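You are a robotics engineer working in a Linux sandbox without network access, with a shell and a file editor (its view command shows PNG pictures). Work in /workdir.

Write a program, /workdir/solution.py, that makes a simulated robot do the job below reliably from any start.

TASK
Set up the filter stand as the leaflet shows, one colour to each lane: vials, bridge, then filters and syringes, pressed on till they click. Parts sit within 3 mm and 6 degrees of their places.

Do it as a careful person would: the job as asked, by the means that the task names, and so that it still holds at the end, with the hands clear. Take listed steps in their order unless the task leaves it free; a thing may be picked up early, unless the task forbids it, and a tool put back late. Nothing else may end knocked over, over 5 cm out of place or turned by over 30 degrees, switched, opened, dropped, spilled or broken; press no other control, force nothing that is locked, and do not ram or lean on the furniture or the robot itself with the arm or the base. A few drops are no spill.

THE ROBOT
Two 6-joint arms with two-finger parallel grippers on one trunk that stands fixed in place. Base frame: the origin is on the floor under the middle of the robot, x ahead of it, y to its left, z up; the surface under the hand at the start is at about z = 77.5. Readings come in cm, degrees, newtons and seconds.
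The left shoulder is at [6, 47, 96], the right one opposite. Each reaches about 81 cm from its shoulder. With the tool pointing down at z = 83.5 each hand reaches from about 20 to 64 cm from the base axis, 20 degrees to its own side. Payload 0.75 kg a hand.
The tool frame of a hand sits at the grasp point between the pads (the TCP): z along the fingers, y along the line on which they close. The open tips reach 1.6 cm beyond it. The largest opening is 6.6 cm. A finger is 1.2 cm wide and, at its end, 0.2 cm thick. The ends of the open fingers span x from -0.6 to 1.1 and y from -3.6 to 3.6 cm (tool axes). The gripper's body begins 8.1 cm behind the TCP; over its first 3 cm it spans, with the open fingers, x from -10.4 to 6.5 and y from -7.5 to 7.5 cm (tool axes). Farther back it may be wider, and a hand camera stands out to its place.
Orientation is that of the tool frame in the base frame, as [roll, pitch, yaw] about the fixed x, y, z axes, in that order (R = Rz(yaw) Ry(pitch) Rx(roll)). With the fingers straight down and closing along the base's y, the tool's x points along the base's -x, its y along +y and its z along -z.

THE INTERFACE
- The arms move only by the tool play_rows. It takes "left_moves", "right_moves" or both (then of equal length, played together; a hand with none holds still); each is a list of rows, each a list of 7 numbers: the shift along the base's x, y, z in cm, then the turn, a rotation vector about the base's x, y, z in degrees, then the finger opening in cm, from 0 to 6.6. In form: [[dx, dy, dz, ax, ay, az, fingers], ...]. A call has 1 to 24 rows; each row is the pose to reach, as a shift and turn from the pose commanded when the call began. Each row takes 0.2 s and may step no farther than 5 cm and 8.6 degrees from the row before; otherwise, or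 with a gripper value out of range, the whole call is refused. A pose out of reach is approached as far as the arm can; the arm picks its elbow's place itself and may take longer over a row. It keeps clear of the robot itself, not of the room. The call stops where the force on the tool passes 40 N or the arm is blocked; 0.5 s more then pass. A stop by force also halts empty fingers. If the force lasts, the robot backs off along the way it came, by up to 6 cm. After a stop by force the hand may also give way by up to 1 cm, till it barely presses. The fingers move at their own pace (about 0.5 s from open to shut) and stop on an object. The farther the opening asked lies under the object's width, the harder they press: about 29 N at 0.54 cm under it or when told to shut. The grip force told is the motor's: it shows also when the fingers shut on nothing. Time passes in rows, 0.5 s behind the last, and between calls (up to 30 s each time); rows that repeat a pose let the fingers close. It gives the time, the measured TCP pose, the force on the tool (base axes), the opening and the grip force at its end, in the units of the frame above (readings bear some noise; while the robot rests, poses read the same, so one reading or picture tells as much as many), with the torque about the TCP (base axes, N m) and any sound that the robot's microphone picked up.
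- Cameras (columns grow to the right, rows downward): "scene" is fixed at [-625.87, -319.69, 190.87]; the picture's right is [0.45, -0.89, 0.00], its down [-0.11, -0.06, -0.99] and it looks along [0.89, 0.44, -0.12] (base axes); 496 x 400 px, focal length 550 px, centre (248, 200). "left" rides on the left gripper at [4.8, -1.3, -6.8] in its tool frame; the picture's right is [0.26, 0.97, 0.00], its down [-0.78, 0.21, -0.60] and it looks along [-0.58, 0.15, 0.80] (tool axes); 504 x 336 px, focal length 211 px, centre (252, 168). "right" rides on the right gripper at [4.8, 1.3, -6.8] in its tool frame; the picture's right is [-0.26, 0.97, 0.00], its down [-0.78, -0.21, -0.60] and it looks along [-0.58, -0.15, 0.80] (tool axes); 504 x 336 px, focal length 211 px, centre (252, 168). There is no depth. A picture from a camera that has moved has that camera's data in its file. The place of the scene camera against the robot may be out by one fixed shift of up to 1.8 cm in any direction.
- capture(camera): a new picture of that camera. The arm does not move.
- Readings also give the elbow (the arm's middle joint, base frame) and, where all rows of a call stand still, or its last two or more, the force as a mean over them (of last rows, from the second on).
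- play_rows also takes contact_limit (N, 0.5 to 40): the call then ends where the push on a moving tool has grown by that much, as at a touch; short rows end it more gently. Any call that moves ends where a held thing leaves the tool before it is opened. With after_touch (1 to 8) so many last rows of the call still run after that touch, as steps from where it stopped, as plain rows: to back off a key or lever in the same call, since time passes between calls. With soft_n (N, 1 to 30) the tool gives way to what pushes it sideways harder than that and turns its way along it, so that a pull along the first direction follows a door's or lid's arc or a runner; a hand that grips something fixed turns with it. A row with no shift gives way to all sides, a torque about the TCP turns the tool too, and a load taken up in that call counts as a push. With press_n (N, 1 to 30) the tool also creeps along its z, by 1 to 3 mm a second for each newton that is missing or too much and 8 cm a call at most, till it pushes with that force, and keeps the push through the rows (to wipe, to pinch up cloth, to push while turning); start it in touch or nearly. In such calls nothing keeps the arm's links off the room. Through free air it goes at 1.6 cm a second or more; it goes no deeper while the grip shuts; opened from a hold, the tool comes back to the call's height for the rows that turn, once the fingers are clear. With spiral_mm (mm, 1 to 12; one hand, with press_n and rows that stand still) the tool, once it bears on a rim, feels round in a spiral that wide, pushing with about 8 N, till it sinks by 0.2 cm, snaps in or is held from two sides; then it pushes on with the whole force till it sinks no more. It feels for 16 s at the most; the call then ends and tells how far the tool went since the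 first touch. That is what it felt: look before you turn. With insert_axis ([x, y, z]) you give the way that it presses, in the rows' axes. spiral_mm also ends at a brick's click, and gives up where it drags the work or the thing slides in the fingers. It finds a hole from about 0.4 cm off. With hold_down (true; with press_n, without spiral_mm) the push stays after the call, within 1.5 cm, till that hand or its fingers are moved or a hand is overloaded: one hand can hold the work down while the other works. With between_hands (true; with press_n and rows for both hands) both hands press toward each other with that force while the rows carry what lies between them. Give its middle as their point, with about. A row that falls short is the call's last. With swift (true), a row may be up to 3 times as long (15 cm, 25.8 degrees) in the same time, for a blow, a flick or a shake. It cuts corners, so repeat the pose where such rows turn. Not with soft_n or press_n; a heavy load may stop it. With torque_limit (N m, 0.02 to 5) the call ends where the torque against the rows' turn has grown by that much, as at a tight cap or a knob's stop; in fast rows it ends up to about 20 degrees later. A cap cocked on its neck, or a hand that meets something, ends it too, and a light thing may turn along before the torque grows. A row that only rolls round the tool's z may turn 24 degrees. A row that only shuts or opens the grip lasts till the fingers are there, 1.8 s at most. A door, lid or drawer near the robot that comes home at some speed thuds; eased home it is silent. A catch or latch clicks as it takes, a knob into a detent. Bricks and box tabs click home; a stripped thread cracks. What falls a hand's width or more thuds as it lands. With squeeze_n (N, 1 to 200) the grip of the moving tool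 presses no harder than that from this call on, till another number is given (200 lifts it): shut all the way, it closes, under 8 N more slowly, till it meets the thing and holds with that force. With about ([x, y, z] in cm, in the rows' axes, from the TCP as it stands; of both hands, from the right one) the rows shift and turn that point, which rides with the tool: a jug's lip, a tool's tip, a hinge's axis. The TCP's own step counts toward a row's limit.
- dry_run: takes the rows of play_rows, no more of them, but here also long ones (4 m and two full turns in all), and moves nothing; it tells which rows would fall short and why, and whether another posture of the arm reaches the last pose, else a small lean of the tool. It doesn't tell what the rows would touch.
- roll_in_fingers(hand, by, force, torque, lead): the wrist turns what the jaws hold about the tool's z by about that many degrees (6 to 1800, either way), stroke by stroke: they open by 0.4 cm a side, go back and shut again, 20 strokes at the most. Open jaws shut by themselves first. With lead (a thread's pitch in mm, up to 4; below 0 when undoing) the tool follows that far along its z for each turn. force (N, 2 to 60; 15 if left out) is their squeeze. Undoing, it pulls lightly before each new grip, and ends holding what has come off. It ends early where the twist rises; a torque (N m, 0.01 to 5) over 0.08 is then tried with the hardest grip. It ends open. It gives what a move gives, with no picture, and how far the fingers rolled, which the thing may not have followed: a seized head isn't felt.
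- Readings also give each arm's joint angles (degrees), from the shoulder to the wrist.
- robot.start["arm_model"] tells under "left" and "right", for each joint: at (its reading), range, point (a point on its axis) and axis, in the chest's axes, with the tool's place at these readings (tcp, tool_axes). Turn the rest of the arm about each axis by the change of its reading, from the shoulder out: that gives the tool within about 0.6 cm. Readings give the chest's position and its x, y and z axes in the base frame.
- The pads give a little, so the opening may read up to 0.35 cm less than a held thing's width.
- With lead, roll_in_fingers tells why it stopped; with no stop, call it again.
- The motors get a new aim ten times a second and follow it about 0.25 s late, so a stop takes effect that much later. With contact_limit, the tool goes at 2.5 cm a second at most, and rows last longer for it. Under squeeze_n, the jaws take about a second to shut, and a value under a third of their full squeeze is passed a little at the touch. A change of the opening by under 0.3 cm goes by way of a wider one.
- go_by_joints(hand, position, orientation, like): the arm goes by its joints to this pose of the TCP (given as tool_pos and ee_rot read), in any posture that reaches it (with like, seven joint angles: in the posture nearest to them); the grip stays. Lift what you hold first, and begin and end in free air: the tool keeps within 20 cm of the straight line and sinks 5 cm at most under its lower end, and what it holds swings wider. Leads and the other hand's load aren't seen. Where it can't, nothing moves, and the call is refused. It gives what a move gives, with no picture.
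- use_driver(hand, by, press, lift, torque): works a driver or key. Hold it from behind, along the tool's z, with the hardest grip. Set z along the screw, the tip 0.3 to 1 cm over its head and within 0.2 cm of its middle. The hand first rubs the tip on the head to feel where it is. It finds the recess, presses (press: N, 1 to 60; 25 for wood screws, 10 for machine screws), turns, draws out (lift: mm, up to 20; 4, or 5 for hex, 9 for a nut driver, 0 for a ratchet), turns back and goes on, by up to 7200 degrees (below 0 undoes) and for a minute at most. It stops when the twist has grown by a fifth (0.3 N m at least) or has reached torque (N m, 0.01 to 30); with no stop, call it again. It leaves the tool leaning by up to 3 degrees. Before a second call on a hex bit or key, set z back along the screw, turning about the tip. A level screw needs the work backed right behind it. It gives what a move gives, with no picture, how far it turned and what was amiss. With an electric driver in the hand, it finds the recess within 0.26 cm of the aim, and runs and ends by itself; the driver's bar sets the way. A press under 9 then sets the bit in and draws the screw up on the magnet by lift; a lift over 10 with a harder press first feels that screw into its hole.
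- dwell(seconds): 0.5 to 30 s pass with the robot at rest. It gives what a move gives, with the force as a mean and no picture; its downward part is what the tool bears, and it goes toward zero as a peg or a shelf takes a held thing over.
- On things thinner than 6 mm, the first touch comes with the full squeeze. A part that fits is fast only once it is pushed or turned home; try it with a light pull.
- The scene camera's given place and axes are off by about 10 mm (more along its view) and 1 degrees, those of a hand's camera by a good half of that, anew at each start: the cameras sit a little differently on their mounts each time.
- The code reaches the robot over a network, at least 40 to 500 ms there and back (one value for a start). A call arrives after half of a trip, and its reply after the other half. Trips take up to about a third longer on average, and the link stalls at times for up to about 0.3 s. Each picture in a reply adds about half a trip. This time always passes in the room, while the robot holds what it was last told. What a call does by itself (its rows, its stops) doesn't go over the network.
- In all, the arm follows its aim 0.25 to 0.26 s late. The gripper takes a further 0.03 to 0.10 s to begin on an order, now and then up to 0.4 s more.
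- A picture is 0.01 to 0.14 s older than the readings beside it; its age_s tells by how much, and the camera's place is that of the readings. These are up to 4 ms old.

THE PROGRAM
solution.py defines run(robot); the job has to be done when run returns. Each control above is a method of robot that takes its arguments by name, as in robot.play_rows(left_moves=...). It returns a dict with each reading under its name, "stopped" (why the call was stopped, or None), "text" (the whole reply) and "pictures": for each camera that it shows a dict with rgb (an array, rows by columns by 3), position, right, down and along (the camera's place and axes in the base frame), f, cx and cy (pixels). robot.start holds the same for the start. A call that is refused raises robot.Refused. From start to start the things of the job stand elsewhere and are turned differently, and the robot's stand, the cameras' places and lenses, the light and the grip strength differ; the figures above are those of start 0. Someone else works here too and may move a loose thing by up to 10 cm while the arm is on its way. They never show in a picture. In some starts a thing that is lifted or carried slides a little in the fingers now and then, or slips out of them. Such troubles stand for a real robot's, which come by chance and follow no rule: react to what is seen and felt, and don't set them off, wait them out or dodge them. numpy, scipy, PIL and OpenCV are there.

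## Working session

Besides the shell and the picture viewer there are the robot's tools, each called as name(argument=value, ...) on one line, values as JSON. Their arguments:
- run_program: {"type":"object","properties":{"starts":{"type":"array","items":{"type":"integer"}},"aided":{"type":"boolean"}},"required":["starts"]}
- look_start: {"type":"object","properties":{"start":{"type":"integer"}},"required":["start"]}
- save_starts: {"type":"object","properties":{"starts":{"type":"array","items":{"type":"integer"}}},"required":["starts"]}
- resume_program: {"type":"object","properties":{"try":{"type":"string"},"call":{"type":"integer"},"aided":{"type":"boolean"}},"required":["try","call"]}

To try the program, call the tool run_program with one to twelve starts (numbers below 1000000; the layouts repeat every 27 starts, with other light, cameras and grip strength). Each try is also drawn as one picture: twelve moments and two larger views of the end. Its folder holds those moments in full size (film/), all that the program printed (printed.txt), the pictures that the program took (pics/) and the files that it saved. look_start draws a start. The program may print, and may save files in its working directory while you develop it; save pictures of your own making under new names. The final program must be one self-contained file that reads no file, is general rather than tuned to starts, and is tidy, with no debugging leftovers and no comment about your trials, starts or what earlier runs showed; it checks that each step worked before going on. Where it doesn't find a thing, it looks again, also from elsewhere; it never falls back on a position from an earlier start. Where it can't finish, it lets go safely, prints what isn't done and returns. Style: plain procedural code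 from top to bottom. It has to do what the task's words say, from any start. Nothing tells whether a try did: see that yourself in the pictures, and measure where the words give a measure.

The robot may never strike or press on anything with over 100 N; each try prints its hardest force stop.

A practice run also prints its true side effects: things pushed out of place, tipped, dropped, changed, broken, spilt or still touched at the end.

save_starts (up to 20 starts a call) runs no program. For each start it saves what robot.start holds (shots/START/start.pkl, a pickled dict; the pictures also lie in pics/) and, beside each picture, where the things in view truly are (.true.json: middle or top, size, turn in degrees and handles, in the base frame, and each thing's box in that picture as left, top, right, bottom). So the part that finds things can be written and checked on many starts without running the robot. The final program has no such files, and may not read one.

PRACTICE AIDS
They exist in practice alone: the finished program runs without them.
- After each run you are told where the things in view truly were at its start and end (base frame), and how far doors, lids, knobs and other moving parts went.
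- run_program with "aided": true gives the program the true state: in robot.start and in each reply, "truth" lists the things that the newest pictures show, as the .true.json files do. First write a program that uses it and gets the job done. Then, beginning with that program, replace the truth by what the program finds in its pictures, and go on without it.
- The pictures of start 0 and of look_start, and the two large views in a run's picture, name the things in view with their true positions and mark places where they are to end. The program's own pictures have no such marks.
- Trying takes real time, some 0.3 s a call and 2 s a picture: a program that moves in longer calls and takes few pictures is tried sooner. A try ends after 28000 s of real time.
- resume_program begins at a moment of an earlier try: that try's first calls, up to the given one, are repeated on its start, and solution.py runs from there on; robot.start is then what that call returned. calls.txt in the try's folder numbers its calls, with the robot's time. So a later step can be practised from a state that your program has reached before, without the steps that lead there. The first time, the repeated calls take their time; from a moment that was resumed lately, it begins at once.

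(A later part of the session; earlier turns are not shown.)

```bash
cd /workdir && cat src/g_job.py
```

```text
# ---------------------------------------------------------------- looking

ROUND = [(23, 44, 104, 0, 12), (27, 28, 108, 8, 20), (24, 16, 104, 0, 0), (33, 3, 106, -48, 10), (37, 12, 105, -12, 14),
         (35, 15, 103, 30, 14), HOME]
SECOND_ROUND = [(30, 62, 106, 10, 10), (40, 45, 108, 0, 10), (44, 25, 110, 0, 12), (39, 7, 108, -25, 20), (20, 12, 104, -70, -8)]
WOBBLE = {'hand': [.02, .02, .02, .3, .3, .3], 'bridge': [.04, .04, .02, .8, .05, .15]}


def capture(h):
    pic = picture(h, ROBOT['it'].capture(camera=h)['pictures'][h])
    ARMS[h].update(q=pic['q'], picture=pic)
    return pic


def look(h, wanted=None):
    """Takes a picture and updates all that shows in it. Tells of each thing: seen, missing (False) or out of sight (None)."""
    pic = capture(h)
    age(pic)
    if 'bridge' in known() and THINGS['bridge']['ends'] < np.inf and THINGS['bridge']['on'] != 'stand':
        tell_lanes(pic)
    if carried(h):
        loosen(carried(h), WOBBLE['hand'])
        notice_slip(pic, carried(h))
    seen, before = dict.fromkeys(NAMES), {name: where(name)[0] for name in known()}
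    names = [name for name in known() if name != 'monitor' and norm(before[name] - camera(pic)[0]) < 55]
    seen.update({name: track(pic, name) for name in names})
    for name in names:
        thing = THINGS[name]
        if seen[name] is False or (name == wanted and not seen[name]):
            seen[name] = ((thing['on'] is None and thing['kind'] in REST and refind(pic, name, 13))
                          or (name not in PARTS and root(name) in SUPPORTS and not seen[root(name)] and retrack(pic, name))
                          or track(pic, name, FAINT))
        thing['misses'] = 0 if seen[name] else thing['misses'] + (seen[name] is False)
    for kind in ('filter', 'syringe'):
        follow_block(kind, before, seen)
    return seen


def park(h):
    return norm(jaw(h)[0] - view_pose(h, HOME)[0]) < 4 or travel(h, view_pose(h, HOME))


def survey():
    """Both hands look over the table from above; the pictures give the things' places and the arms' errors."""
    pics = []
    for h, arm in ARMS.items():
        follow(h, eased(h, [arm['q'], aim(h, *view_pose(h, HOME), arm['cal'])]))
        synchronise(h)
    for h, arm in ARMS.items():
        for view in ROUND:
            follow(h, eased(h, [arm['q'], aim(h, *view_pose(h, view), arm['cal'])]))
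            pics.append(capture(h))
        find_fingers(h, pics[-len(ROUND):])
    begin_belief()
    study(pics)
    for kind in ('filter', 'syringe'):
        place_block(kind)
    place_monitor(pics)
    map_table(pics)
    for pic in pics:
        age(pic)
        for name in known(SUPPORTS[1:]):
            track(pic, name)


def search(name):
    """Looks for a thing from many places, first with the hand that is nearer to where it last was."""
    last, pics = where(name)[0] if name in known() else shoulder('left'), []
    for views in (ROUND, SECOND_ROUND):
        for h in sorted(ARMS, key=lambda h: norm(last - shoulder(h))):
            park(OTHER[h])
            for view in views:
                if travel(h, view_pose(h, view)):
                    if look(h, name)[name]:
                        return True
                    pics.append(ARMS[h]['picture'])
            if recover(name, pics, 130):
                return True
    return recover(name, pics, 45)


# ---------------------------------------------------------------- taking and fitting one part

SEATED = {'vial': [.06, .06, .05, 1.5, 1.5, .01], 'bridge': [.08, .08, .05, 2, .2, .4],
          'filter': [.03, .03, .05, 1, 1, .01], 'syringe': [.05, .05, .05, 1.5, 1.5, .01]}
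SNAPPING = ('filter', 'syringe')
FEEL = [(0, 0), (0, 0), (.15, 0), (-.15, 0), (0, .15), (0, -.15)]


def holding(h):
    return ARMS[h]['opening'] > .4


def draw_back(h, kind):
    start = jaw(h)
    near, far = backed(start, 1, GRIPS[kind]['up'] / 4), backed(start, 4, GRIPS[kind]['up'])
    return follow(h, straight(h, start, near, .5) + straight(h, near, far, 1.5))


def viewpoint(h, target, near, rises, tried):
    """A pose by the given one, and unlike those tried, from which the camera sees the target."""
    arm, now = ARMS[h], ARMS[h]['q']
    opening, level = arm['grip'] or arm['opening'], np.cross(near[1][:, 1], UP)
    worn, scene = outfit(opening, carried(h)), surroundings(h)
    best = -3 * WORST, None
    for back, aside, up, nod in itertools.product((0, 3, 5.5, 8), (0, -3, 3, -7, 7), rises, (0, 12, 24, 36)):
        pose = near[0] - back * level + aside * near[1][:, 1] + up * UP, near[1] @ ry(nod)
        cost = 2 * norm(pose[0] - near[0]) + nod + strain(h, pose)
        cost += 60 * sum(norm(pose_gap(pose, other) / [4, 4, 4, 20, 20, 20]) < 1 for other in tried)
        if -cost > best[0] and min(gaps(h, pose, worn, scene)) > .8:
            arm['q'] = aim(h, *pose, arm['cal'])
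            pic = dict(arm['picture'], q=arm['q'], fingers=fingers(opening, 7.5))
            count = len(viewer(pic, target)(relation(pic, target)[0])[0])
            best = max(best, (min(count - 60, 0) - cost, pose), key=lambda option: option[0])
    arm['q'] = now
    return best[1]


def sight(h, target, near, rises):
    """Looks from up to three places by a pose till the target shows. Gives the names of the things that were seen."""
    tried, seen = [], set()
    while len(tried) < 3 and target not in seen:
        tried.append(viewpoint(h, target, near, rises, tried))
        if tried[-1] is None:
            break
        if travel(h, tried[-1]):
            seen |= {name for name, shown in look(h, root(target)).items() if shown}
    return seen


def unmoved(planned, pose):
    return norm(pose_gap(planned, pose) / [1.8, 1.8, 1.8, 10, 10, 10]) < 1


def grasp(h, name, twist, hold):
    """Shuts the fingers on a thing with this hold, after two looks at it. Gives its pose in them, or None."""
    kind = THINGS[name]['kind']
    grip, planned = GRIPS[kind], applied(where(name), twist, hold['pose'])
    ARMS[h]['grip'] = hold['wide']
    if name not in sight(h, name, backed(planned, 3, 0), (6, 9)) and THINGS[name]['on'] is None:
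        search(name)
        return None
    goal = applied(where(name), twist, hold['pose'])
    if not unmoved(planned, goal) or not travel(h, backed(goal, 4, grip['up'])) or look(h, name)[name] is False:
        return None
    goal = applied(where(name), twist, hold['pose'])
    if not unmoved(planned, goal):
        return None
    near, above = backed(goal, 1, .3 + grip['up'] / 6), backed(goal, 0, .25)
    if follow(h, straight(h, jaw(h), near, 1) + straight(h, near, above, .4)):
        centre(h, np.zeros(3), goal[0], .12)
        for _ in range(3):
            if jaw(h)[0][2] - goal[0][2] > .1:
                sink(h, min(.6, jaw(h)[0][2] - goal[0][2]))
        pose = compose(invert(jaw(h)), where(name))
        set_grip(h, 0)
        if holding(h) and abs(ARMS[h]['opening'] - hold['width']) < .55:
            pose[0][1] -= applied(pose, twist, hold['pose'])[0][1]
            return pose
        set_grip(h, hold['wide'])
    draw_back(h, kind)
    return None


def take(h, name, twist, hold):
    pose = grasp(h, name, twist, hold)
    if pose is not None:
        put(name, h, pose, GRIPPED)
        glide(h, backed(jaw(h), 0, GRIPS[THINGS[name]['kind']]['lift']), .8)
    return pose is not None


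def lower(h, name, mouth, depth):
    """Lowers a part into a mouth in small steps, till it snaps in or is so deep in it. Gives False if it sticks."""
    lag, snaps = 0, SOUNDS.count('snap')
    for _ in range(18):
        if where(name)[0][2] > mouth[2] + .1 and lag < .4:
            centre(h, THINGS[name]['pose'][0], mouth, .07)
        z = where(name)[0][2]
        step = np.clip(z - mouth[2] - .2, .25, .6)
        if not sink(h, step):
            return False
        height = where(name)[0][2] - mouth[2]
        fall = z - mouth[2] - height
        lag = 0 if height > 0 and fall > .7 * step else max(0, lag + step - fall)
        if SOUNDS.count('snap') > snaps or height < -depth:
            return True
        if lag > (1.1 if depth > 1 or height > .3 else .8):
            break
    return False


def snap_in(h, name, spot, dip):
    snaps = SOUNDS.count('snap')
    lower(h, name, spot + dip * UP, dip + .6)
    return SOUNDS.count('snap') > snaps


def set_down(h, name, spot, dip, pose):
    """Lowers a part that doesn't snap into its seat, and on till it stands."""
    if dip and not lower(h, name, spot + dip * UP, .35):
        return False
    glide(h, backed(pose, 0, .15), .3)
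    for _ in range(3):
        if where(name)[0][2] - spot[2] > .12:
            sink(h, .2)
    return where(name)[0][2] - spot[2] < .35


def let_go(h, name, place):
    kind, pose = THINGS[name]['kind'], where(name)
    set_grip(h, min(6.6, ARMS[h]['opening'] + GRIPS[kind]['loose'] - GRIPS[kind]['width']))
    if place[0] == seat(name)[0]:
        put(name, *place[:2], SEATED[kind])
    else:
        set_loose(name, pose, np.array([.06, .06, 1, 1, 1, .1]))
    if kind in SNAPPING:
        loosen('bridge', WOBBLE['bridge'])
    draw_back(h, kind)


def fit_part(h, name, place, offsets):
    """Carries the part in the hand to a seat and fits it there. Gives False if it is still held, or lost."""
    kind, (parent, _, dip) = THINGS[name]['kind'], place
    snapping = kind in SNAPPING and parent == seat(name)[0]
    level = .15 if snapping else dip
    for offset in offsets:
        twist = best_twist(h, kind, seat_pose(place), invert(THINGS[name]['pose']), GRIPS[kind]['loose'], surroundings(h))[1]
        if twist is None or not holding(h):
            return False

        def jaws(rise):
            return backed(applied(seat_pose(place), twist, invert(THINGS[name]['pose'])), 0, rise)

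        def hover():
            return swung(h, jaws(level), dip + .8 - level)
        planned = hover()
        seen = sight(h, parent, planned, (4, 8) if kind == 'vial' else (1.5, 4)) if parent else set()
        if parent and not seen & {parent, THINGS[parent]['on'], root(parent)}:
            if not holding(h) or root(parent) != 'stand' or not search('stand'):
                return False
        if not holding(h) or not unmoved(planned, hover()) or not travel(h, backed(hover(), 0, 1.3)):
            continue
        glide(h, hover(), .4)
        if not holding(h) or not (look(h, name)[name] or name in seen) or not unmoved(planned, hover()):
            continue
        if norm(pose_gap(jaw(h), hover()) / [.6, .6, .6, 1.2, 1.2, 1.2]) > 1:
            glide(h, hover(), .4)
            look(h, name)
        shift = rz(bearing(jaw(h)[1][:, 1])) @ np.r_[offset, 0]
        spot = seat_pose(place)[0] + shift
        seated = snap_in(h, name, spot, dip) if snapping else set_down(h, name, spot, dip, (jaws(0)[0] + shift, jaws(0)[1]))
        if seated and holding(h):
            let_go(h, name, place)
            return True
        glide(h, jaws(dip + 1.3), .5)
    return False


def lay_down(h, name):
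    """The last resort: lowers whatever the hand still holds till it meets bare table, and opens."""
    above = jaw(h)
    for spot in bare_spots(name)[:12] if holding(h) else []:
        R = tool_rot(bearing(spot[0] - shoulder(h)), 0)
        pose = spot[0] + (.1 - (outfit(ARMS[h]['opening'], name)[1] @ R[2]).min()) * UP, R
        if travel(h, backed(pose, 0, 5)):
            above = jaw(h)
            glide(h, pose, .5)
            break
    THINGS[name].update(on=None, pose=None)
    set_grip(h, min(6.6, max(4, ARMS[h]['opening'] + 2)))
    glide(h, above)


def put_away(h, name):
    """Frees the hand of a part that wouldn't go to its seat."""
    kind, scene = THINGS[name]['kind'], surroundings(h)
    places = (place for place in spare_seats(name)[:80]
              if best_twist(h, kind, seat_pose(place), invert(THINGS[name]['pose']), GRIPS[kind]['loose'], scene)[1] is not None)
    if not any(holding(h) and fit_part(h, name, place, FEEL[:3]) for place in itertools.islice(places, 2)):
        lay_down(h, name)


def confirm(h, name):
    """Looks whether a part that was let go is where it should be. If it shows nowhere, it counts as lost."""
    if name in known() and not look(h, name)[name] and name not in sight(h, name, jaw(h), (2, 5)) and not search(name):
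        THINGS[name].update(on=None, pose=None)


def check_vials():
    """Looks for seated vials that have repeatedly failed to show, as long as the bridge doesn't cover them."""
    for name in known(['vial']):
        if THINGS[name]['on'] == 'stand' and THINGS[name]['misses'] > 2 and unfinished('bridge') and not search(name):
            THINGS[name].update(on=None, pose=None)


def open_joints():
    """How many of the fitted filters and syringes haven't clicked home, or have popped loose since."""
    fitted = [name for name in known(SNAPPING) if THINGS[name]['on'] == seat(name)[0]]
    return len(fitted) - SOUNDS.count('snap') + SOUNDS.count('pop')


def press_again(name):
    """Grips a fitted part and presses it down till a joint clicks."""
    kind, options = THINGS[name]['kind'], []
    for h in ARMS:
        scene = surroundings(h, name, (view_pose(OTHER[h], HOME), 6.6))
        for hold in [upright_hold(kind, tilt) for tilt in (57, 64, 51, 70)]:
            cost, twist = best_twist(h, kind, where(name), hold['pose'], hold['wide'], scene)
            options.append((cost + .5 * len(options), h, twist, hold))
    cost, h, twist, hold = min(options, key=lambda option: option[0])
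    if twist is not None and park(OTHER[h]) and grasp(h, name, twist, hold) is not None:
        for _ in range(4):
            if open_joints() > 0:
                sink(h, .2)
        let_go(h, name, seat(name))


def mend(colours):
    """A filter may pop loose as its syringe clicks in. Presses the parts of these lanes again till all joints hold."""
    for kind, colour in itertools.product(('filter', 'filter', 'syringe', 'filter'), colours):
        if open_joints() > 0 and colour + ' ' + kind not in unfinished(kind):
            press_again(colour + ' ' + kind)


def deliver(name):
    """One carry of a part toward its seat."""
    cost, h, twist, k, place = plan_righting(name) if fallen(where(name)) else plan_route(name)
    taken, joints_open = False, open_joints()
    if h is not None:
        park(OTHER[h])
        taken = take(h, name, twist, ALL_HOLDS[THINGS[name]['kind']][k])
    if not taken or not fit_part(h, name, place, FEEL):
        FAILURES.append((name, h, k))
    if carried(h) and taken:
        put_away(h, name)
    if taken:
        confirm(h, name)
    check_vials()
    if open_joints() > joints_open:
        mend(name.split()[:1])


def unfinished(kind):
    return [name for name in NAMES if THINGS[name]['kind'] == kind and THINGS[name]['on'] != seat(name)[0]]


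def failures(name):
    return sum(failure[0] == name for failure in FAILURES)


def run(robot):
    ROBOT['it'] = robot
    begin(robot.start)
    survey()
    for _ in range(45):
        step = next(filter(None, map(unfinished, GRIPS)), [])
        names = [name for name in step if failures(name) < 5]
        if not names or failures('stand') > 1:
            break
        missing = [name for name in ['stand'] + names if name not in known()]
        if not missing:
            tipped = [name for name in names if fallen(where(name))]
            order = tipped + best_order([name for name in names if name not in tipped])
            deliver(min(order, key=lambda name: failures(name) // 2))
        elif not search(missing[0]):
            FAILURES.extend([(missing[0], None, None)] * 3)
    mend(COLOURS)
    for h in ARMS:
        park(h)
    left = [name for kind in GRIPS for name in unfinished(kind)] + ['a joint that popped loose'] * (open_joints() > 0)
    print('Not fitted: ' + ', '.join(left) if left else 'The filter stand is set up.')
```

```bash
cd /workdir && cat src/f_plan.py
```

```text
# ---------------------------------------------------------------- keeping clear of things

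OTHER = {'left': 'right', 'right': 'left'}
LENS = np.array(list(itertools.product((-1, 1), repeat=3))) @ ry(-36).T + [5.3, 0, -7.85]
BODY = {h: [box(2.9, 7.5, -11.4, -8.1, -.2), hull(np.r_[LENS, [[2.6, 0, -8], [2.6, 0, -10]]] - [0, 1.4 * SIDE[h], 0]),
            box(4, 2.6, -13.6, -9, -7), box(3.8, 3.8, -23, -11)] for h in SIDE}
BODY_POINTS = {h: np.r_[cloud(BODY[h])[::4], BODY[h][1][3]] for h in SIDE}
LIMB = 5.0
PLINTH = box(21.5, 45, TABLE - 10, TABLE + 5)
MARGINS = np.array([5, 1, 5, 5, 5, 5])
HOME = (21, 31, 108, -40, 4)


def view_pose(h, view):
    x, y, z, az, tilt = view
    return np.array([x, y * SIDE[h], z], float), tool_rot(az * SIDE[h], tilt)


def placed_planes(planes, pose):
    normals = planes[:, :3] @ pose[1].T
    return np.c_[normals, planes[:, 3] - normals @ pose[0]]


def backed(pose, back, up, aside=0.0):
    """A jaw pose drawn back along the fingers, raised and shifted along the closing line."""
    return pose[0] + pose[1] @ [0, aside, -back] + up * UP, pose[1]


def surroundings(h, skip=None, other=None):
    """What a hand has to keep clear of. The other hand is where it is, or at the pose and opening given."""
    things = [(where(name), THINGS[name]['kind']) for name in known() if root(name) != h and name != skip]
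    pose, opening = other or (jaw(OTHER[h]), ARMS[OTHER[h]]['opening'])
    links = chain(OTHER[h], joints(OTHER[h], *pose))[2]
    limbs = np.concatenate([np.linspace(a, b, 12) for a, b in (links[1:3], links[2:4])])
    points = np.concatenate([placed(CLOUDS[kind], at) for at, kind in things]
                            + [placed(solid[3], pose) for solid in BODY[OTHER[h]] + fingers(opening, 9.6)] + [limbs])
    boxes = [placed_planes(solid[0], at) for at, kind in things for solid in SOLIDS[kind] if len(solid[0]) == 6]
    far = max(placed(CLOUDS[THINGS[name]['kind']], where(name))[:, 0].max() for name in known() if name != 'monitor')
    return dict(points=points, radii=np.r_[np.zeros(len(points) - len(limbs)), np.full(len(limbs), LIMB)],
                boxes=np.array(boxes + [PLINTH[0]]), far=max(far, 58), least=.12, costs={})


def outfit(opening, load=None):
    """The fingers, and the thing that they carry, as solids and points in the jaw frame."""
    solids = fingers(opening, 9.6)
    planes, points = [solid[0] for solid in solids], [finger_corners(opening, s, back) for s in (-1, 1) for back in (0, 3, 6)]
    if load is not None:
        pose, kind = THINGS[load]['pose'], THINGS[load]['kind']
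        planes += [placed_planes(solid[0], pose) for solid in SOLIDS[kind]]
        points += [placed(CLOUDS[kind][::3], pose)]
    return planes, np.concatenate(points)


def gaps(h, pose, worn, scene):
    """Room left beside the hand and under it (cm). Body and forearm count double, as they are less well known."""
    local = (scene['points'] - pose[0]) @ pose[1]
    near = abs(local + [0, 0, 3]).max(1) < 24
    local, radii = local[near], scene['radii'][near]
    beside = [((local @ planes[:, :3].T + planes[:, 3]).max(1) - radii).min(initial=9) for planes in [s[0] for s in BODY[h]] + worn[0]]
    elbow, wrist = chain(h, joints(h, *pose))[2][2:4]
    offsets, along = scene['points'] - elbow, wrist - elbow
    offsets = offsets - np.clip(offsets @ along / FORE ** 2, 0, 1)[:, None] * along
    limb = (np.sqrt((offsets ** 2).sum(1)) - scene['radii']).min() - LIMB
    P = placed(np.r_[worn[1], BODY_POINTS[h]], pose)
    under = np.minimum(P[:, 2] - TABLE, (scene['boxes'][..., :3] @ P.T + scene['boxes'][..., 3:]).max(1).min(0))
    body = under[len(worn[1]):].min(), (scene['far'] + 3 + .3 * (P[:, 2] - TABLE) - P[:, 0]).min()
    return min((min(limb, *beside[:4], *body) - .3) / 2, *beside[4:]), under[:len(worn[1])].min()


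def strain(h, pose):
    """How awkward the arm's posture is at a jaw pose; infinite where the pose is out of reach."""
    cal = ARMS[h]['cal']
    true = joints(h, pose[0] - cal[12:15], pose[1])
    q = true - cal[:6] - cal[6:12] * loads(h, true)
    if min(true[2], q[2]) < 20 or q[4] < 15 or (q < LIMITS[:, 0] + MARGINS).any() or (q > LIMITS[:, 1] - MARGINS).any():
        return np.inf
    excess = np.maximum(0, [(q[1] - 60) / 3, (48 - true[2]) / 10, (32 - q[4]) / 10, (q[4] - 105) / 10,
                            (abs(q[5]) - 140) / 15, (abs(q[3]) - 100) / 25])
    return float(excess @ excess + (q[3] / 70) ** 2)


# ---------------------------------------------------------------- choosing holds and ways

# z: height of the grip on the thing; depth: how far behind that the TCP stays; width: what the shut fingers read;
# wide and loose: openings to take it and to let go; up: rise while drawing back; lift: rise till it is free;
# laid: the tilts at which a fallen thing may be laid down again
GRIPS = {
    'vial': dict(z=4.3, depth=.3, width=2.4, wide=4.8, loose=3.7, up=2, lift=3,
                 tilts=(35, 20, 46, 5, 55, 41, 28, 63), laid=(93,)),
    'bridge': dict(z=2.4, depth=.1, width=3.17, wide=5.2, loose=4.6, up=2, lift=4,
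                   tilts=(20, 5, 28, -12, 38, -28, 46, -38), laid=(90,)),
    'filter': dict(z=2.0, depth=.6, width=3.16, wide=4.3, loose=4.1, up=2, lift=3,
                   tilts=(25, 36, 12, 45, 51, 57), laid=(35, 60, 141)),
    'syringe': dict(z=5.7, depth=.3, width=1.54, wide=3.6, loose=3.2, up=0, lift=5.5,
                    tilts=(50, 59, 42, 68, 79), laid=(87,)),
}
# Grips on a fallen thing, all but the first only for getting it out of a tight place: point, turn, depth, width, wide
FALLEN_GRIPS = {
    'vial': [([0, 0, 3.9], EYE, .75, 2.5, 4.6), ([0, 0, 1.6], EYE, .75, 2.6, 3.8), ([0, 0, 2.9], turn([90, 0, 0]), .75, 5.5, 6.6)],
    'bridge': [([x, 0, 3.57], rz(az), 1.0, .85, 2.8) for x in LANES[1:3] for az in (-90, 90)],
    'filter': [([0, 0, 1.45], EYE, .8, 3.16, 4.3), ([0, 0, 2.4], EYE, 1.2, .85, 2.2)],
    'syringe': [([0, 0, 5.9], EYE, 1.0, 1.54, 3.4), ([0, 0, 2.5], EYE, 1.0, 1.54, 2.7), ([0, 0, 10.5], EYE, 1.1, .9, 2.2)],
}
WORST, DETOUR = 50.0, 9.0
FAILURES = []


def make_hold(cost, tilt, point, R, depth, width, wide):
    """A way to hold a thing: the cost of fitting it so, the jaws' pose in its frame, and the openings."""
    R = R @ tool_rot(0, tilt)
    return dict(cost=cost, pose=(point - R @ [.25, 0, depth], R), width=width, wide=wide)


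def upright_hold(kind, tilt, cost=0.0, x=0.0, az=0.0):
    grip = GRIPS[kind]
    return make_hold(cost, tilt, [x, 0, grip['z'] + .07 * max(0, tilt - 63)], rz(az), grip['depth'], grip['width'], grip['wide'])


def distance(points, solids):
    """About how near the points come to the solids; below 0 if one lies inside."""
    return min((points @ solid[0][:, :3].T + solid[0][:, 3]).max(1).min() for solid in solids)


def roomy(kind, holds):
    """Those holds in which the thing touches neither the hand's body nor the open fingers, the best first."""
    def free(hold):
        tips = np.concatenate([finger[3] for finger in fingers(hold['wide'], 6)])
        return (distance(placed(CLOUDS[kind], invert(hold['pose'])), BODY['left'] + BODY['right']) > .6
                and distance(placed(tips, hold['pose']), SOLIDS[kind]) > .03)
    return sorted(filter(free, holds), key=lambda hold: hold['cost'])


def upright_holds(kind):
    tilts = list(enumerate(GRIPS[kind]['tilts']))
    if kind != 'bridge':
        return [upright_hold(kind, tilt, .4 * k + max(0, tilt - 60) / 4) for k, tilt in tilts]
    return roomy(kind, [upright_hold(kind, tilt, .3 * k + (x / 3.2) ** 2, x, az) for k, tilt in tilts
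                        for x in (0, -3, 3, -6, 6, -9.3, 9.3) for az in (0, 180)])


def fallen_holds(kind):
    least, most = min(GRIPS[kind]['tilts']), max(GRIPS[kind]['tilts'])
    return roomy(kind, [make_hold(np.inf if k or kind == 'bridge' else 2 + abs(tilt - np.clip(tilt, least, most)) / 4, tilt, *grip)
                        for k, grip in enumerate(FALLEN_GRIPS[kind]) for tilt in range(-175, 180, 10)])


HOLDS = {kind: upright_holds(kind) for kind in GRIPS}
ALL_HOLDS = {kind: HOLDS[kind] + fallen_holds(kind) for kind in GRIPS}
# The freedom in taking or seating a thing, with its cost: round parts may be turned, the bridge may lean a little
TWISTS = {kind: [(0, rz(angle)) for angle in range(-180, 180, 8)] for kind in GRIPS}
TWISTS['bridge'] = [(1.5 * abs(angle), turn([angle, 0, 0])) for angle in (0, -1.5, 1.5, -3, 3)]


def applied(pose, twist, hold):
    return compose((pose[0], pose[1] @ twist), hold)


def best_twist(h, kind, pose, hold, opening, scene):
    """The cheapest way to come with a hold to a thing at this pose, grip or let go there, and leave: cost, twist."""
    key = kind, opening, np.r_[pose[0], pose[1].ravel(), hold[0], hold[1].ravel()].tobytes()
    if key not in scene['costs']:
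        grip, options, best = GRIPS[kind], [], (np.inf, None)
        stops = (0, .5), (0, grip['lift']), (4, grip['up']), (2, grip['up'] / 2)
        for cost, twist in TWISTS[kind]:
            jaws = applied(pose, twist, hold)
            if abs(jaws[1][2, 1]) < .25 and jaws[1][2, 2] < .3 and strain(h, backed(jaws, *stops[0])) < WORST:
                poses = [backed(jaws, *stop) for stop in stops]
                options.append((cost + 100 * jaws[1][2, 1] ** 2 + max(strain(h, at) for at in poses[:3]), twist, poses))
        worn = outfit(opening) if options else None
        for cost, twist, poses in sorted(options, key=lambda option: option[0]):
            least, total = np.full(2, 9.0), cost
            for at in poses:
                if total < best[0]:
                    least = np.minimum(least, gaps(h, at, worn, scene))
                    total = cost + 8 * (np.maximum(0, [1.3, .45] - least) ** 2).sum() if least.min() > scene['least'] else np.inf
            if total < best[0]:
                best = total, twist
        scene['costs'][key] = best
    return scene['costs'][key]


def plan_carry(name, start, goal, scenes, limit):
    """The best way to carry a thing from one pose to another: cost, hand, twist for taking it, number of the hold."""
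    kind, best = THINGS[name]['kind'], (limit, None, None, None)
    for (k, hold), h in itertools.product(enumerate(HOLDS[kind]), ARMS):
        cost = hold['cost'] + 4 * FAILURES.count((name, h, k))
        cost += best_twist(h, kind, goal, hold['pose'], GRIPS[kind]['loose'], scenes[h])[0] if cost < best[0] else np.inf
        if cost < best[0]:
            here, twist = best_twist(h, kind, start, hold['pose'], hold['wide'], scenes[h])
            if cost + here < best[0]:
                best = cost + here, h, twist, k
    return best


def seat(name):
    """Where a part belongs: what it sits on, its pose on that, and how far under the mouth that lies."""
    kind, colour = THINGS[name]['kind'], THINGS[name]['colour']
    if kind == 'bridge':
        return 'stand', (7.1 * UP, EYE), 3.0
    if kind == 'syringe':
        return COLOURS[colour] + ' filter', (2.13 * UP, EYE), .67
    if kind == 'filter':
        return 'bridge', (np.array([LANES[colour], 0, 2.85]), EYE), .75
    return 'stand', (np.array([LANES[colour], 0, .65]), EYE), 1.25


def seat_pose(place):
    return compose(where(place[0]), place[1])


def bare_spots(name, tilt=0):
    """Poses at which a part would rest on bare table at this tilt, the handiest first."""
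    kind = THINGS[name]['kind']
    taken, middle, spots = clutter(name), (where(name)[0] + where('stand')[0])[:2] / 2, []
    for spot in np.argwhere(np.ones_like(BARE[::4, ::4])) * 4 + BARE_CORNER:
        for yaw in range(0, 360, 30) if tilt or kind == 'bridge' else [0]:
            pose = lying(kind, spot, yaw, tilt, MIDDLES[kind][0])
            points = placed(CLOUDS[kind][::3], pose)[:, :2]
            cells = (points - BARE_CORNER).round().astype(int)
            if (cells >= 0).all() and (cells < BARE.shape).all() and BARE[tuple(cells.T)].all():
                room = taken.query(points)[0].min()
                if room > 2.5:
                    spots.append((norm(spot - middle) + 40 / room, pose))
    return [pose for _, pose in sorted(spots, key=lambda spot: spot[0])]


def spare_seats(name):
    """Where a part may wait for another hand or hold: an empty hole of its block, or bare table."""
    kind = THINGS[name]['kind']
    if kind + ' block' not in THINGS:
        return [(None, pose, 0.0) for pose in bare_spots(name)]
    places = [(kind + ' block', (np.array([x, 0, REST[kind]]), EYE), 1.0 if kind == 'filter' else 3.0) for x in SLOTS]
    return [place for place in places if place[0] in known()
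            and all(norm(where(other)[0] - seat_pose(place)[0]) > 2 for other in known([kind]) if other != name)]


def plan_route(name):
    """The next carry on a part's best route to its seat: the route's cost, hand, twist, hold, and the seat to go to."""
    kind, start, goal = THINGS[name]['kind'], where(name), seat_pose(seat(name))
    scenes = {h: surroundings(h, name, (view_pose(OTHER[h], HOME), 6.6)) for h in ARMS}
    best = *plan_carry(name, start, goal, scenes, WORST), seat(name)
    if best[0] > DETOUR + 5 and plan_carry(name, start, start, scenes, 2 * WORST)[1] and plan_carry(name, goal, goal, scenes, 2 * WORST)[1]:
        tried = 0
        for place in spare_seats(name):
            second = plan_carry(name, seat_pose(place), goal, scenes, best[0] - DETOUR)
            first = plan_carry(name, start, seat_pose(place), scenes, best[0] - DETOUR - second[0])
            if first[1] and second[1]:
                best = DETOUR + first[0] + second[0], *first[1:], place
            tried += best[1] is not None
            if tried > (60 if kind == 'bridge' else 6):
                break
    return best


def plan_righting(name):
    """As plan_route, for a fallen part. Its route may also lead over handier ways of lying on the table."""
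    kind, holds = THINGS[name]['kind'], ALL_HOLDS[THINGS[name]['kind']]
    scenes = {h: surroundings(h, name, (view_pose(OTHER[h], HOME), 6.6)) for h in ARMS}
    first = {}
    for (k, hold), h in itertools.product(enumerate(holds), ARMS):
        cost, twist = best_twist(h, kind, where(name), hold['pose'], hold['wide'], dict(scenes[h], least=-.1, costs={}))
        first[h, k] = cost + 4 * FAILURES.count((name, h, k)) + 6 * np.isinf(hold['cost']), twist
    moves = [(h, k) for rank, (h, k) in enumerate(sorted(first, key=lambda move: first[move][0]))
             if rank < 20 or holds[k]['cost'] < np.inf or kind == 'bridge']
    places = [seat(name)] + spare_seats(name)[:36 if kind == 'bridge' else 4]
    places += [(None, pose, 0.0) for tilt in GRIPS[kind]['laid'] for pose in bare_spots(name, tilt)[:48]]
    costs = np.array([[best_twist(h, kind, pose, holds[k]['pose'], holds[k]['wide'], scenes[h])[0] for h, k in moves]
                      for pose in map(seat_pose, places)])
    costs[0] += [holds[k]['cost'] for h, k in moves]
    onward = np.r_[0, np.full(len(places) - 1, np.inf)]
    for _ in range(3):
        onward[1:] = DETOUR + (costs[1:] + (costs + onward[:, None]).min(0)).min(1)
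    total = costs + onward[:, None] + [first[move][0] for move in moves]
    i, j = np.unravel_index(total.argmin(), total.shape)
    return total[i, j], moves[j][0] if total[i, j] < np.inf else None, first[moves[j]][1], moves[j][1], places[i]


def best_order(names):
    """An order of fitting these parts in which none stands in the way of another."""
    queue, seen = [(0.0, [])], set()
    while len(queue[0][1]) < len(names):
        cost, order = heapq.heappop(queue)
        if frozenset(order) not in seen:
            seen.add(frozenset(order))
            real = {name: THINGS[name] for name in order}
            THINGS.update({name: dict(THINGS[name], on=seat(name)[0], pose=seat(name)[1]) for name in order})
            for name in set(names) - set(order):
                heapq.heappush(queue, (cost + plan_route(name)[0] - 5, order + [name]))
            THINGS.update(real)
    return queue[0][1]


def room_along(h, stops, worn, scene, ends):
    """By how much a way through these joint readings keeps the room wanted, and the least room on it."""
    path = [q for a, b in zip(stops, stops[1:]) for q in between(h, a, b, 2.5, 8)]
    poses = [true_pose(h, q, ARMS[h]['cal']) for q in stops[:1] + path]
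    run = np.cumsum([max(norm(gap[:3]), norm(gap[3:]) / 6) for gap in map(pose_gap, poses, poses[1:])])
    room = np.array([min(gaps(h, pose, worn, scene)) for pose in poses[1:]])
    wanted = np.minimum(2, np.minimum(.7 * ends[0] + .12 * (run - 4).clip(0), .7 * ends[1] + .12 * (run[-1] - run - 4).clip(0)))
    return (room - wanted).min(), room.min() - min(.2, *ends)


def find_way(h, goal):
    """Joint readings at which to stop on a clear way to the goal: lifted by the shoulder, or by way of home."""
    arm = ARMS[h]
    worn, scene = outfit(max(arm['opening'], arm['grip']), carried(h)), surroundings(h)
    start, home = arm['q'], aim(h, *view_pose(h, HOME), arm['cal'])
    ends = [min(gaps(h, true_pose(h, q, arm['cal']), worn, scene)) for q in (start, goal)]

    def lifted(q, rise):
        reach = norm((chain(h, q)[0] - shoulder(h))[:2])
        return [q - [0, min(35, np.degrees(rise / reach)), 0, 0, 0, 0]] if rise else []
    best = -np.inf, None
    rises = sorted(((a, b) for a in (0, 5, 11, 19) for b in (0, 5, 11, 19)), key=sum)
    for middle in ([], [home]):
        for a, b in rises:
            stops = [start] + lifted(start, a) + middle + lifted(goal, b) + [goal]
            margin, room = room_along(h, stops, worn, scene, ends)
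            if margin >= 0:
                return stops
            if room >= 0 and margin > best[0]:
                best = margin, stops
    return best[1] if ends[1] > -.2 else None


def carried(h):
    return next((name for name in known() if THINGS[name]['on'] == h), None)


def travel(h, pose):
    arm = ARMS[h]
    if not arm['exact']:
        synchronise(h)
    stops = find_way(h, aim(h, *pose, arm['cal'])) if np.isfinite(strain(h, pose)) else None
    return stops is not None and follow(h, eased(h, stops))


def eased(h, stops):
    path = []
    for a, b in zip(stops, stops[1:]):
        n = 1 + int(np.ceil(1.3 * len(between(h, a, b, 4.5, 8))))
        t = np.arange(1, n + 1) / n
        path += [a + (b - a) * v for v in t - .11 * np.sin(2 * np.pi * t)]
    return path
```

```bash
cd /workdir && cat src/e_world.py | head -300
```

```text
# ---------------------------------------------------------------- what is known of arms and things

PARTS = [colour + ' ' + kind for kind in ('vial', 'filter', 'syringe') for colour in COLOURS]
SUPPORTS = ['stand', 'filter block', 'syringe block']
NAMES = ['stand', 'bridge'] + PARTS + SUPPORTS[1:] + ['monitor']
SIZE = 2 * 27 + 6 * len(NAMES)
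ORIGIN = np.zeros(3), EYE
CAL_SIGMA = np.r_[[2.5] * 6, .01, .7, .7, .5, .5, .2, .6, .6, .4, [.06] * 3, [.15] * 3]
SHAPE_SIGMA = np.array([.012, .012, .012, .06, .06, .06])
GRIPPED, SLIPPED, NUDGED = [.15, .03, .15, 1.5, 3, 1.5], [.4, .05, .4, 2, 8, 2], [.5, .5, 0, 0, 0, 3]
THINGS = {}
COV = np.zeros((SIZE, SIZE))


def reset_belief(states, sigma):
    COV[states] = COV[:, states] = 0
    COV[states, states] = np.diag(np.square(sigma))


def spread(name, pose, sigma):
    """The covariance of a thing's pose, from sigma along and about the axes of the hand or the support that it is on."""
    A = carry(pose) if THINGS[name]['on'] in ARMS else np.kron(np.eye(2), pose[1].T)
    cov = A @ np.diag(np.square(sigma)) @ A.T
    if THINGS[name]['colour'] is not None:
        cov[5] = cov[:, 5] = 0
    return cov


def loosen(name, sigma):
    """Allows for a thing having shifted."""
    thing = THINGS[name]
    COV[thing['states'], thing['states']] += spread(name, thing['pose'], sigma)


def put(name, on, pose, sigma):
    """Takes a thing to be at this pose on the table (None), on another thing or in a hand."""
    THINGS[name].update(on=on, pose=pose)
    reset_belief(THINGS[name]['states'], np.zeros(6))
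    loosen(name, sigma)


def known(kinds=None):
    return [name for name, thing in THINGS.items() if thing['pose'] is not None and (kinds is None or thing['kind'] in kinds)]


def where(name):
    if name is None:
        return ORIGIN
    if name in ARMS:
        return jaw(name)
    return compose(where(THINGS[name]['on']), THINGS[name]['pose'])


def root(name):
    """The hand that carries a thing, or else the thing at the bottom of its stack."""
    return name if name in ARMS or THINGS[name]['on'] is None else root(THINGS[name]['on'])


def slope(name, q=None):
    """How the pose of a thing, or of a hand at the readings q, depends on all that is estimated."""
    H = np.zeros((6, SIZE))
    if name in ARMS:
        arm = ARMS[name]
        q = arm['q'] if q is None else q
        back = np.kron(np.eye(2), true_pose(name, q, arm['cal'])[1].T)
        J = back @ jacobian(name, q + arm['cal'][:6])
        H[:, arm['states']] = np.c_[J, J * loads(name, q), back[:, :3], np.eye(6)]
    elif name is not None:
        H = carry(THINGS[name]['pose']) @ slope(THINGS[name]['on'])
        H[:, THINGS[name]['states']] = np.eye(6)
    return H


def camera(pic):
    arm = ARMS[pic['hand']]
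    return compose(true_pose(pic['hand'], pic['q'], arm['cal']), arm['camera'])


def camera_slope(pic):
    arm = ARMS[pic['hand']]
    H = carry(arm['camera']) @ slope(pic['hand'], pic['q'])
    H[:, arm['camera states']] = np.eye(6)
    return H


def relation(pic, name):
    rel = compose(invert(camera(pic)), where(name))
    return rel, slope(name) - carry(rel) @ camera_slope(pic)


def age(pic):
    """The part of the jaws' offset that no model explains fades as the posture changes."""
    arm = ARMS[pic['hand']]
    keep = np.exp(-.02 - norm(pic['q'] - arm['last seen']) / 50)
    states = slice(arm['states'].stop - 6, arm['states'].stop)
    arm['cal'][15:] *= keep
    COV[states] *= keep
    COV[:, states] *= keep
    COV[states, states] += np.diag((1 - keep ** 2) * CAL_SIGMA[15:] ** 2)
    arm['last seen'] = pic['q']


def weigh(pic, name, found):
    """The Kalman step that a fit asks for: its change of the state and of the covariance, and how surprising it is."""
    rel, H = relation(pic, name)
    PH = COV @ H.T
    gap = pose_gap(rel, found['at'])
    if THINGS[name]['colour'] is not None:
        gap[5] = 0
    doubt = SHAPE_SIGMA + np.radians(norm(gap[3:])) * np.repeat([norm(gap[:3]), norm(gap[3:])], 3)
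    damping = np.eye(6) + found['info'] @ (H @ PH + np.diag(doubt ** 2))
    force = np.linalg.solve(damping, found['pull'] + found['info'] @ gap)
    return PH @ force, PH @ np.linalg.solve(damping, found['info']) @ PH.T, force @ H @ PH @ force


def absorb(step, shrink):
    for arm in ARMS.values():
        arm['cal'] += step[arm['states']]
        arm['camera'] = nudge(arm['camera'], step[arm['camera states']])
    for name in known():
        THINGS[name]['pose'] = nudge(THINGS[name]['pose'], step[THINGS[name]['states']])
    COV[:] -= (shrink + shrink.T) / 2


# ---------------------------------------------------------------- finding things in pictures

HUES = [(3, 18), (47, 20), (131, 35), (219, 25)]
REST = {'stand': 0, 'bridge': 0, 'vial': 0, 'filter': 1.0, 'syringe': .8}
TINT = {'vial': (D['v0'], D['vr'], 9), 'filter': (D['f0'], D['fr'], 4.5), 'syringe': (D['s0'], D['sr'], 8)}
PATCH = {'stand': (-3.2, 1.94), 'bridge': (0, 2.84)}
# For a part that has fallen: where along it the middle of a coloured spot may be, and the tilts at which it comes to rest
MIDDLES = {'vial': (2.9,), 'filter': (1.45,), 'syringe': (6.7, 8.2), 'bridge': (2.8,)}
ATTITUDES = {'vial': (93,), 'filter': (35, 141), 'syringe': (87,)}
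FAINT, FAIR, CLEAR = .38, .48, .55
OPAQUE = {'vial': 1, 'syringe': 4}
BARE, BARE_CORNER = np.zeros((34, 100), bool), np.array([26, -40])


def shot_pose(shot):
    axes = np.array([shot['right'], shot['down'], shot['along']]).T
    return np.array(shot['position'], float), Rot.from_matrix(axes).as_matrix()


def balanced(rgb):
    """A picture without its colour cast; most of the room is grey."""
    img = np.asarray(rgb, np.float32)
    pixels = img[::4, ::4].reshape(-1, 3)
    pixels = pixels[(pixels.min(1) > 35) & (pixels.max(1) < 245)]
    return img / np.median(pixels / pixels.mean(1, keepdims=True), 0).clip(.85, 1.15) if len(pixels) > 500 else img


def picture(h, shot):
    img = balanced(shot['rgb'])
    lens = np.array([shot['f'], shot['cx'] - .5, shot['cy'] - .5])
    hue, saturation, value = cv2.split(cv2.cvtColor(cv2.GaussianBlur(img, (0, 0), .7) / 255, cv2.COLOR_RGB2HSV))
    blobs = []
    for colour, (middle, width) in enumerate(HUES):
        mask = (abs(wrap(hue - middle)) < width) & (saturation > .36) & (saturation * value > .09)
        n, labels, stats = cv2.connectedComponentsWithStats(mask.astype(np.uint8))[:3]
        for k in np.flatnonzero(stats[1:, 4] > 12) + 1:
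            pixels = np.argwhere(labels == k)[:, ::-1]
            blobs.append((colour, np.c_[(pixels - lens[1:]) / lens[0], np.ones(len(pixels))]))
    q = joints(h, *compose(shot_pose(shot), invert(ARMS[h]['mount'])))
    return dict(hand=h, img=img, lens=lens, blobs=blobs, fingers=fingers(ARMS[h]['opening'], 7.5), q=q)


def find_fingers(h, pics):
    """Learns how the camera sits on the hand from the open fingers in its pictures."""
    arm = ARMS[h]
    mean = dict(pics[0], img=np.mean([pic['img'] for pic in pics], 0))
    grey = cv2.GaussianBlur(np.log(mean['img'].mean(2) + 10), (0, 0), 1)
    edges, rel = finger_outline(arm['opening']), invert(arm['mount'])
    P, u, n = edge_normals(edges, *rel, mean['lens'])
    across = np.arange(-1.8, 1.85, .12)
    shifts = np.array([[x, y, z] for z in np.arange(-2.7, 2.8, .3) for x in across for y in across])
    u = project((P + shifts[:, None]).reshape(-1, 3), mean['lens']).reshape(len(shifts), -1, 2)
    outside, inside = (cv2.remap(grey, (u + k * n).astype(np.float32), None, cv2.INTER_LINEAR, borderMode=cv2.BORDER_REPLICATE)
                       for k in (3, -3))
    shift = shifts[np.clip(outside - inside, -.5, .5).mean(1).argmax()]
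    cov = carry(rel) @ np.diag([.3, .3, .8, .36, .36, .36]) @ carry(rel).T
    found = fit(mean, lambda _: edges, (rel[0] + shift, rel[1]), cov, 8, rel)
    if found and found['share'] > .4:
        rel, cov = found['rel'], np.linalg.inv(found['info'] + np.linalg.inv(cov))
    arm['camera'] = invert(rel)
    arm['camera cov'] = carry(arm['camera']) @ cov @ carry(arm['camera']).T + np.diag([.02 ** 2] * 3 + [.05 ** 2] * 3)


def viewer(pic, name):
    """A function that gives the edges of a thing which nothing hides, at any pose in this picture."""
    thing, back = THINGS[name], invert(camera(pic))
    kind = thing['kind']
    others = [(compose(back, where(other)), SOLIDS[THINGS[other]['kind']]) for other in known() if other != name]

    def edges_at(rel):
        eye = invert(rel)[0]
        edges = flank(eye) if kind == 'bridge' and abs(back[1][:, 2] @ rel[1][:, 1]) > .7 else outline(kind, thing['colour'], eye)
        P = edges[0] @ rel[1].T + rel[0]
        keep = in_picture(project(P, pic['lens']), P[:, 2])
        if kind == 'syringe' and thing['on'] not in ARMS:
            keep &= edges[3] < BRIGHT
        keep[keep] = ~hidden(eye, edges[0][keep], SOLIDS[kind][:OPAQUE.get(kind)], -.06)
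        for pose, solids in [(invert(ARMS[pic['hand']]['camera']), pic['fingers'])] + others:
            if keep.any():
                keep[keep] = ~hidden(-pose[0] @ pose[1], (P[keep] - pose[0]) @ pose[1], solids, .06)
        return [v[keep] for v in edges]
    return edges_at


def fallen(pose):
    """Whether a loose thing at this pose has tipped over, or come to rest on something else."""
    return pose[1][2, 2] < .94 or pose[0][2] > TABLE + 1.6


def lying(kind, spot, yaw, tilt, middle):
    """The pose of a part that rests on the table at this tilt, with the given point of its axis over the spot."""
    R = rz(yaw) @ turn([tilt, 0, 0])
    return np.r_[spot[:2] - middle * R[:2, 2], TABLE - (CLOUDS[kind] @ R[2]).min()], R


def clutter(name):
    """A search tree of the spots on the table that other things take."""
    others = [other for other in known() if other != name and root(other) not in ARMS]
    points = [placed(CLOUDS[THINGS[other]['kind']], where(other))[:, :2] for other in others]
    return cKDTree(np.concatenate(points + [np.zeros((1, 2))]))


def white_bars(pic):
    """Poses at which the bridge, lying on its side, would explain narrow white bars in the picture."""
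    eye, axes = camera(pic)
    cells = np.moveaxis(np.mgrid[15:72:.4, -70:70:.4, TABLE + 2 * D['bb']:TABLE + 4], 0, -1)[:, :, 0]
    u = project((cells.reshape(-1, 3) - eye) @ axes, pic['lens']).reshape(*cells.shape[:2], 2)
    plan = cv2.remap(pic['img'].min(2), u.astype(np.float32), None, cv2.INTER_LINEAR)
    P, _, inward, _ = flank([0, 1, 0])
    peaks = []
    for yaw in range(0, 360, 3):
        R, kernels = rz(yaw) @ turn([90, 0, 0]), np.zeros((2, 71, 71), np.float32)
        for sign in (-1, 1):
            i, j = (((P + .45 * sign * inward) @ R[:2].T / .4).round().astype(int) + 35).T
            np.add.at(kernels, ((P[:, 2] > 2.7) * 1, i, j), sign)
        score = np.minimum(*[cv2.filter2D(plan, -1, kernel / abs(kernel).sum()) for kernel in kernels])
        peaks.append((score.max(), lying('bridge', cells.reshape(-1, 3)[score.argmax()], yaw, 90, 0)))
    peaks = [top for k, top in enumerate(peaks) if top[0] > max(peaks[k - 1][0], peaks[(k + 1) % len(peaks)][0])]
    taken, deck = clutter('bridge'), span([-10, 0, 2.2], [10, 0, 2.2])
    return [pose for _, pose in sorted(peaks, key=lambda top: -top[0]) if np.median(taken.query(placed(deck, pose)[:, :2])[0]) > 1][:4]


def coloured_spots(pic, colours, z, area, radius=0):
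    """Colour and place of the spots of about this area, were they at the height z; with radius, by a round thing's foot."""
    (eye, axes), spots = camera(pic), []
    for colour, rays in pic['blobs']:
        rays = rays @ axes.T
        ray = rays[np.argmin(rays[:, 2] / np.linalg.norm(rays, axis=1))] if radius else rays.mean(0)
        depth = (TABLE + z - eye[2]) / min(ray[2], -1e-3)
        spot = eye + depth * ray + radius * np.r_[ray[:2], 0] / norm(ray[:2])
        size = len(rays) * (depth / pic['lens'][0]) ** 2 / norm(ray)
        if colour in colours and 15 < spot[0] < 85 and abs(spot[1]) < 85 and .15 < size / area < 2.5:
            spots.append((colour, spot))
    return spots


def patch_rows(pic, kind):
    """Level poses at which the stand or the bridge would explain pairs of coloured patches."""
    eye, spots, out = camera(pic)[0], coloured_spots(pic, range(4), PATCH[kind][1], 5.5), []
    for (i, a), (j, b) in sorted(((a, b) for a in spots for b in spots if a[0] < b[0]), key=lambda v: v[0][0] - v[1][0]):
        scale, R = (LANES[j] - LANES[i]) / max(norm(b - a), .1), rz(bearing(b - a))
        p = eye + ((a + b) / 2 - eye) * (scale if j - i > 1 else 1) - R @ [(LANES[i] + LANES[j]) / 2, *PATCH[kind]]
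        if .7 < scale < 1.3 and all(norm(p - other[0]) > 4 or norm(R - other[1]) > .3 for other in out):
            out.append((p, R))
    return out


def guesses(pic, name, tipped):
    """Poses at which a thing, upright or fallen, would explain something in the picture."""
    kind, colour = THINGS[name]['kind'], THINGS[name]['colour']
    if not tipped and kind in PATCH:
        return patch_rows(pic, kind)
    if not tipped:
        z, radius, area = TINT[kind]
        spots = coloured_spots(pic, [colour], REST[kind] + z, area, radius)
        return [(np.r_[spot[:2], TABLE + REST[kind]], EYE) for _, spot in spots]
    if kind == 'bridge':
        return white_bars(pic) + [pose for pose in patch_rows(pic, kind) if fallen(pose)]
    return [lying(kind, spot, *way) for _, spot in coloured_spots(pic, [colour], 1.5, 8) if spot[0] < 70
            for way in itertools.product(range(0, 360, 20), ATTITUDES[kind], MIDDLES[kind])]


def convincing(found, match=FAIR):
    return found is not None and found['match'] > match and found['share'] > .7 * match and found['count'] >= 14


def looseness(name, pose):
    """How far a thing that merely stands or lies somewhere may be from this pose."""
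    kind = THINGS[name]['kind']
    if fallen(pose):
        return np.array([5, 5, 3, 12, 12, 20] if pose[0][2] > TABLE + 2 else [5, 5, 1.2, 7, 7, 20])
    if kind in TINT:
        return np.array([5, 5, .3 if kind == 'vial' else .05, .7, .7, 0])
    return np.array([5, 5, .03, .1, .1, 20])
```

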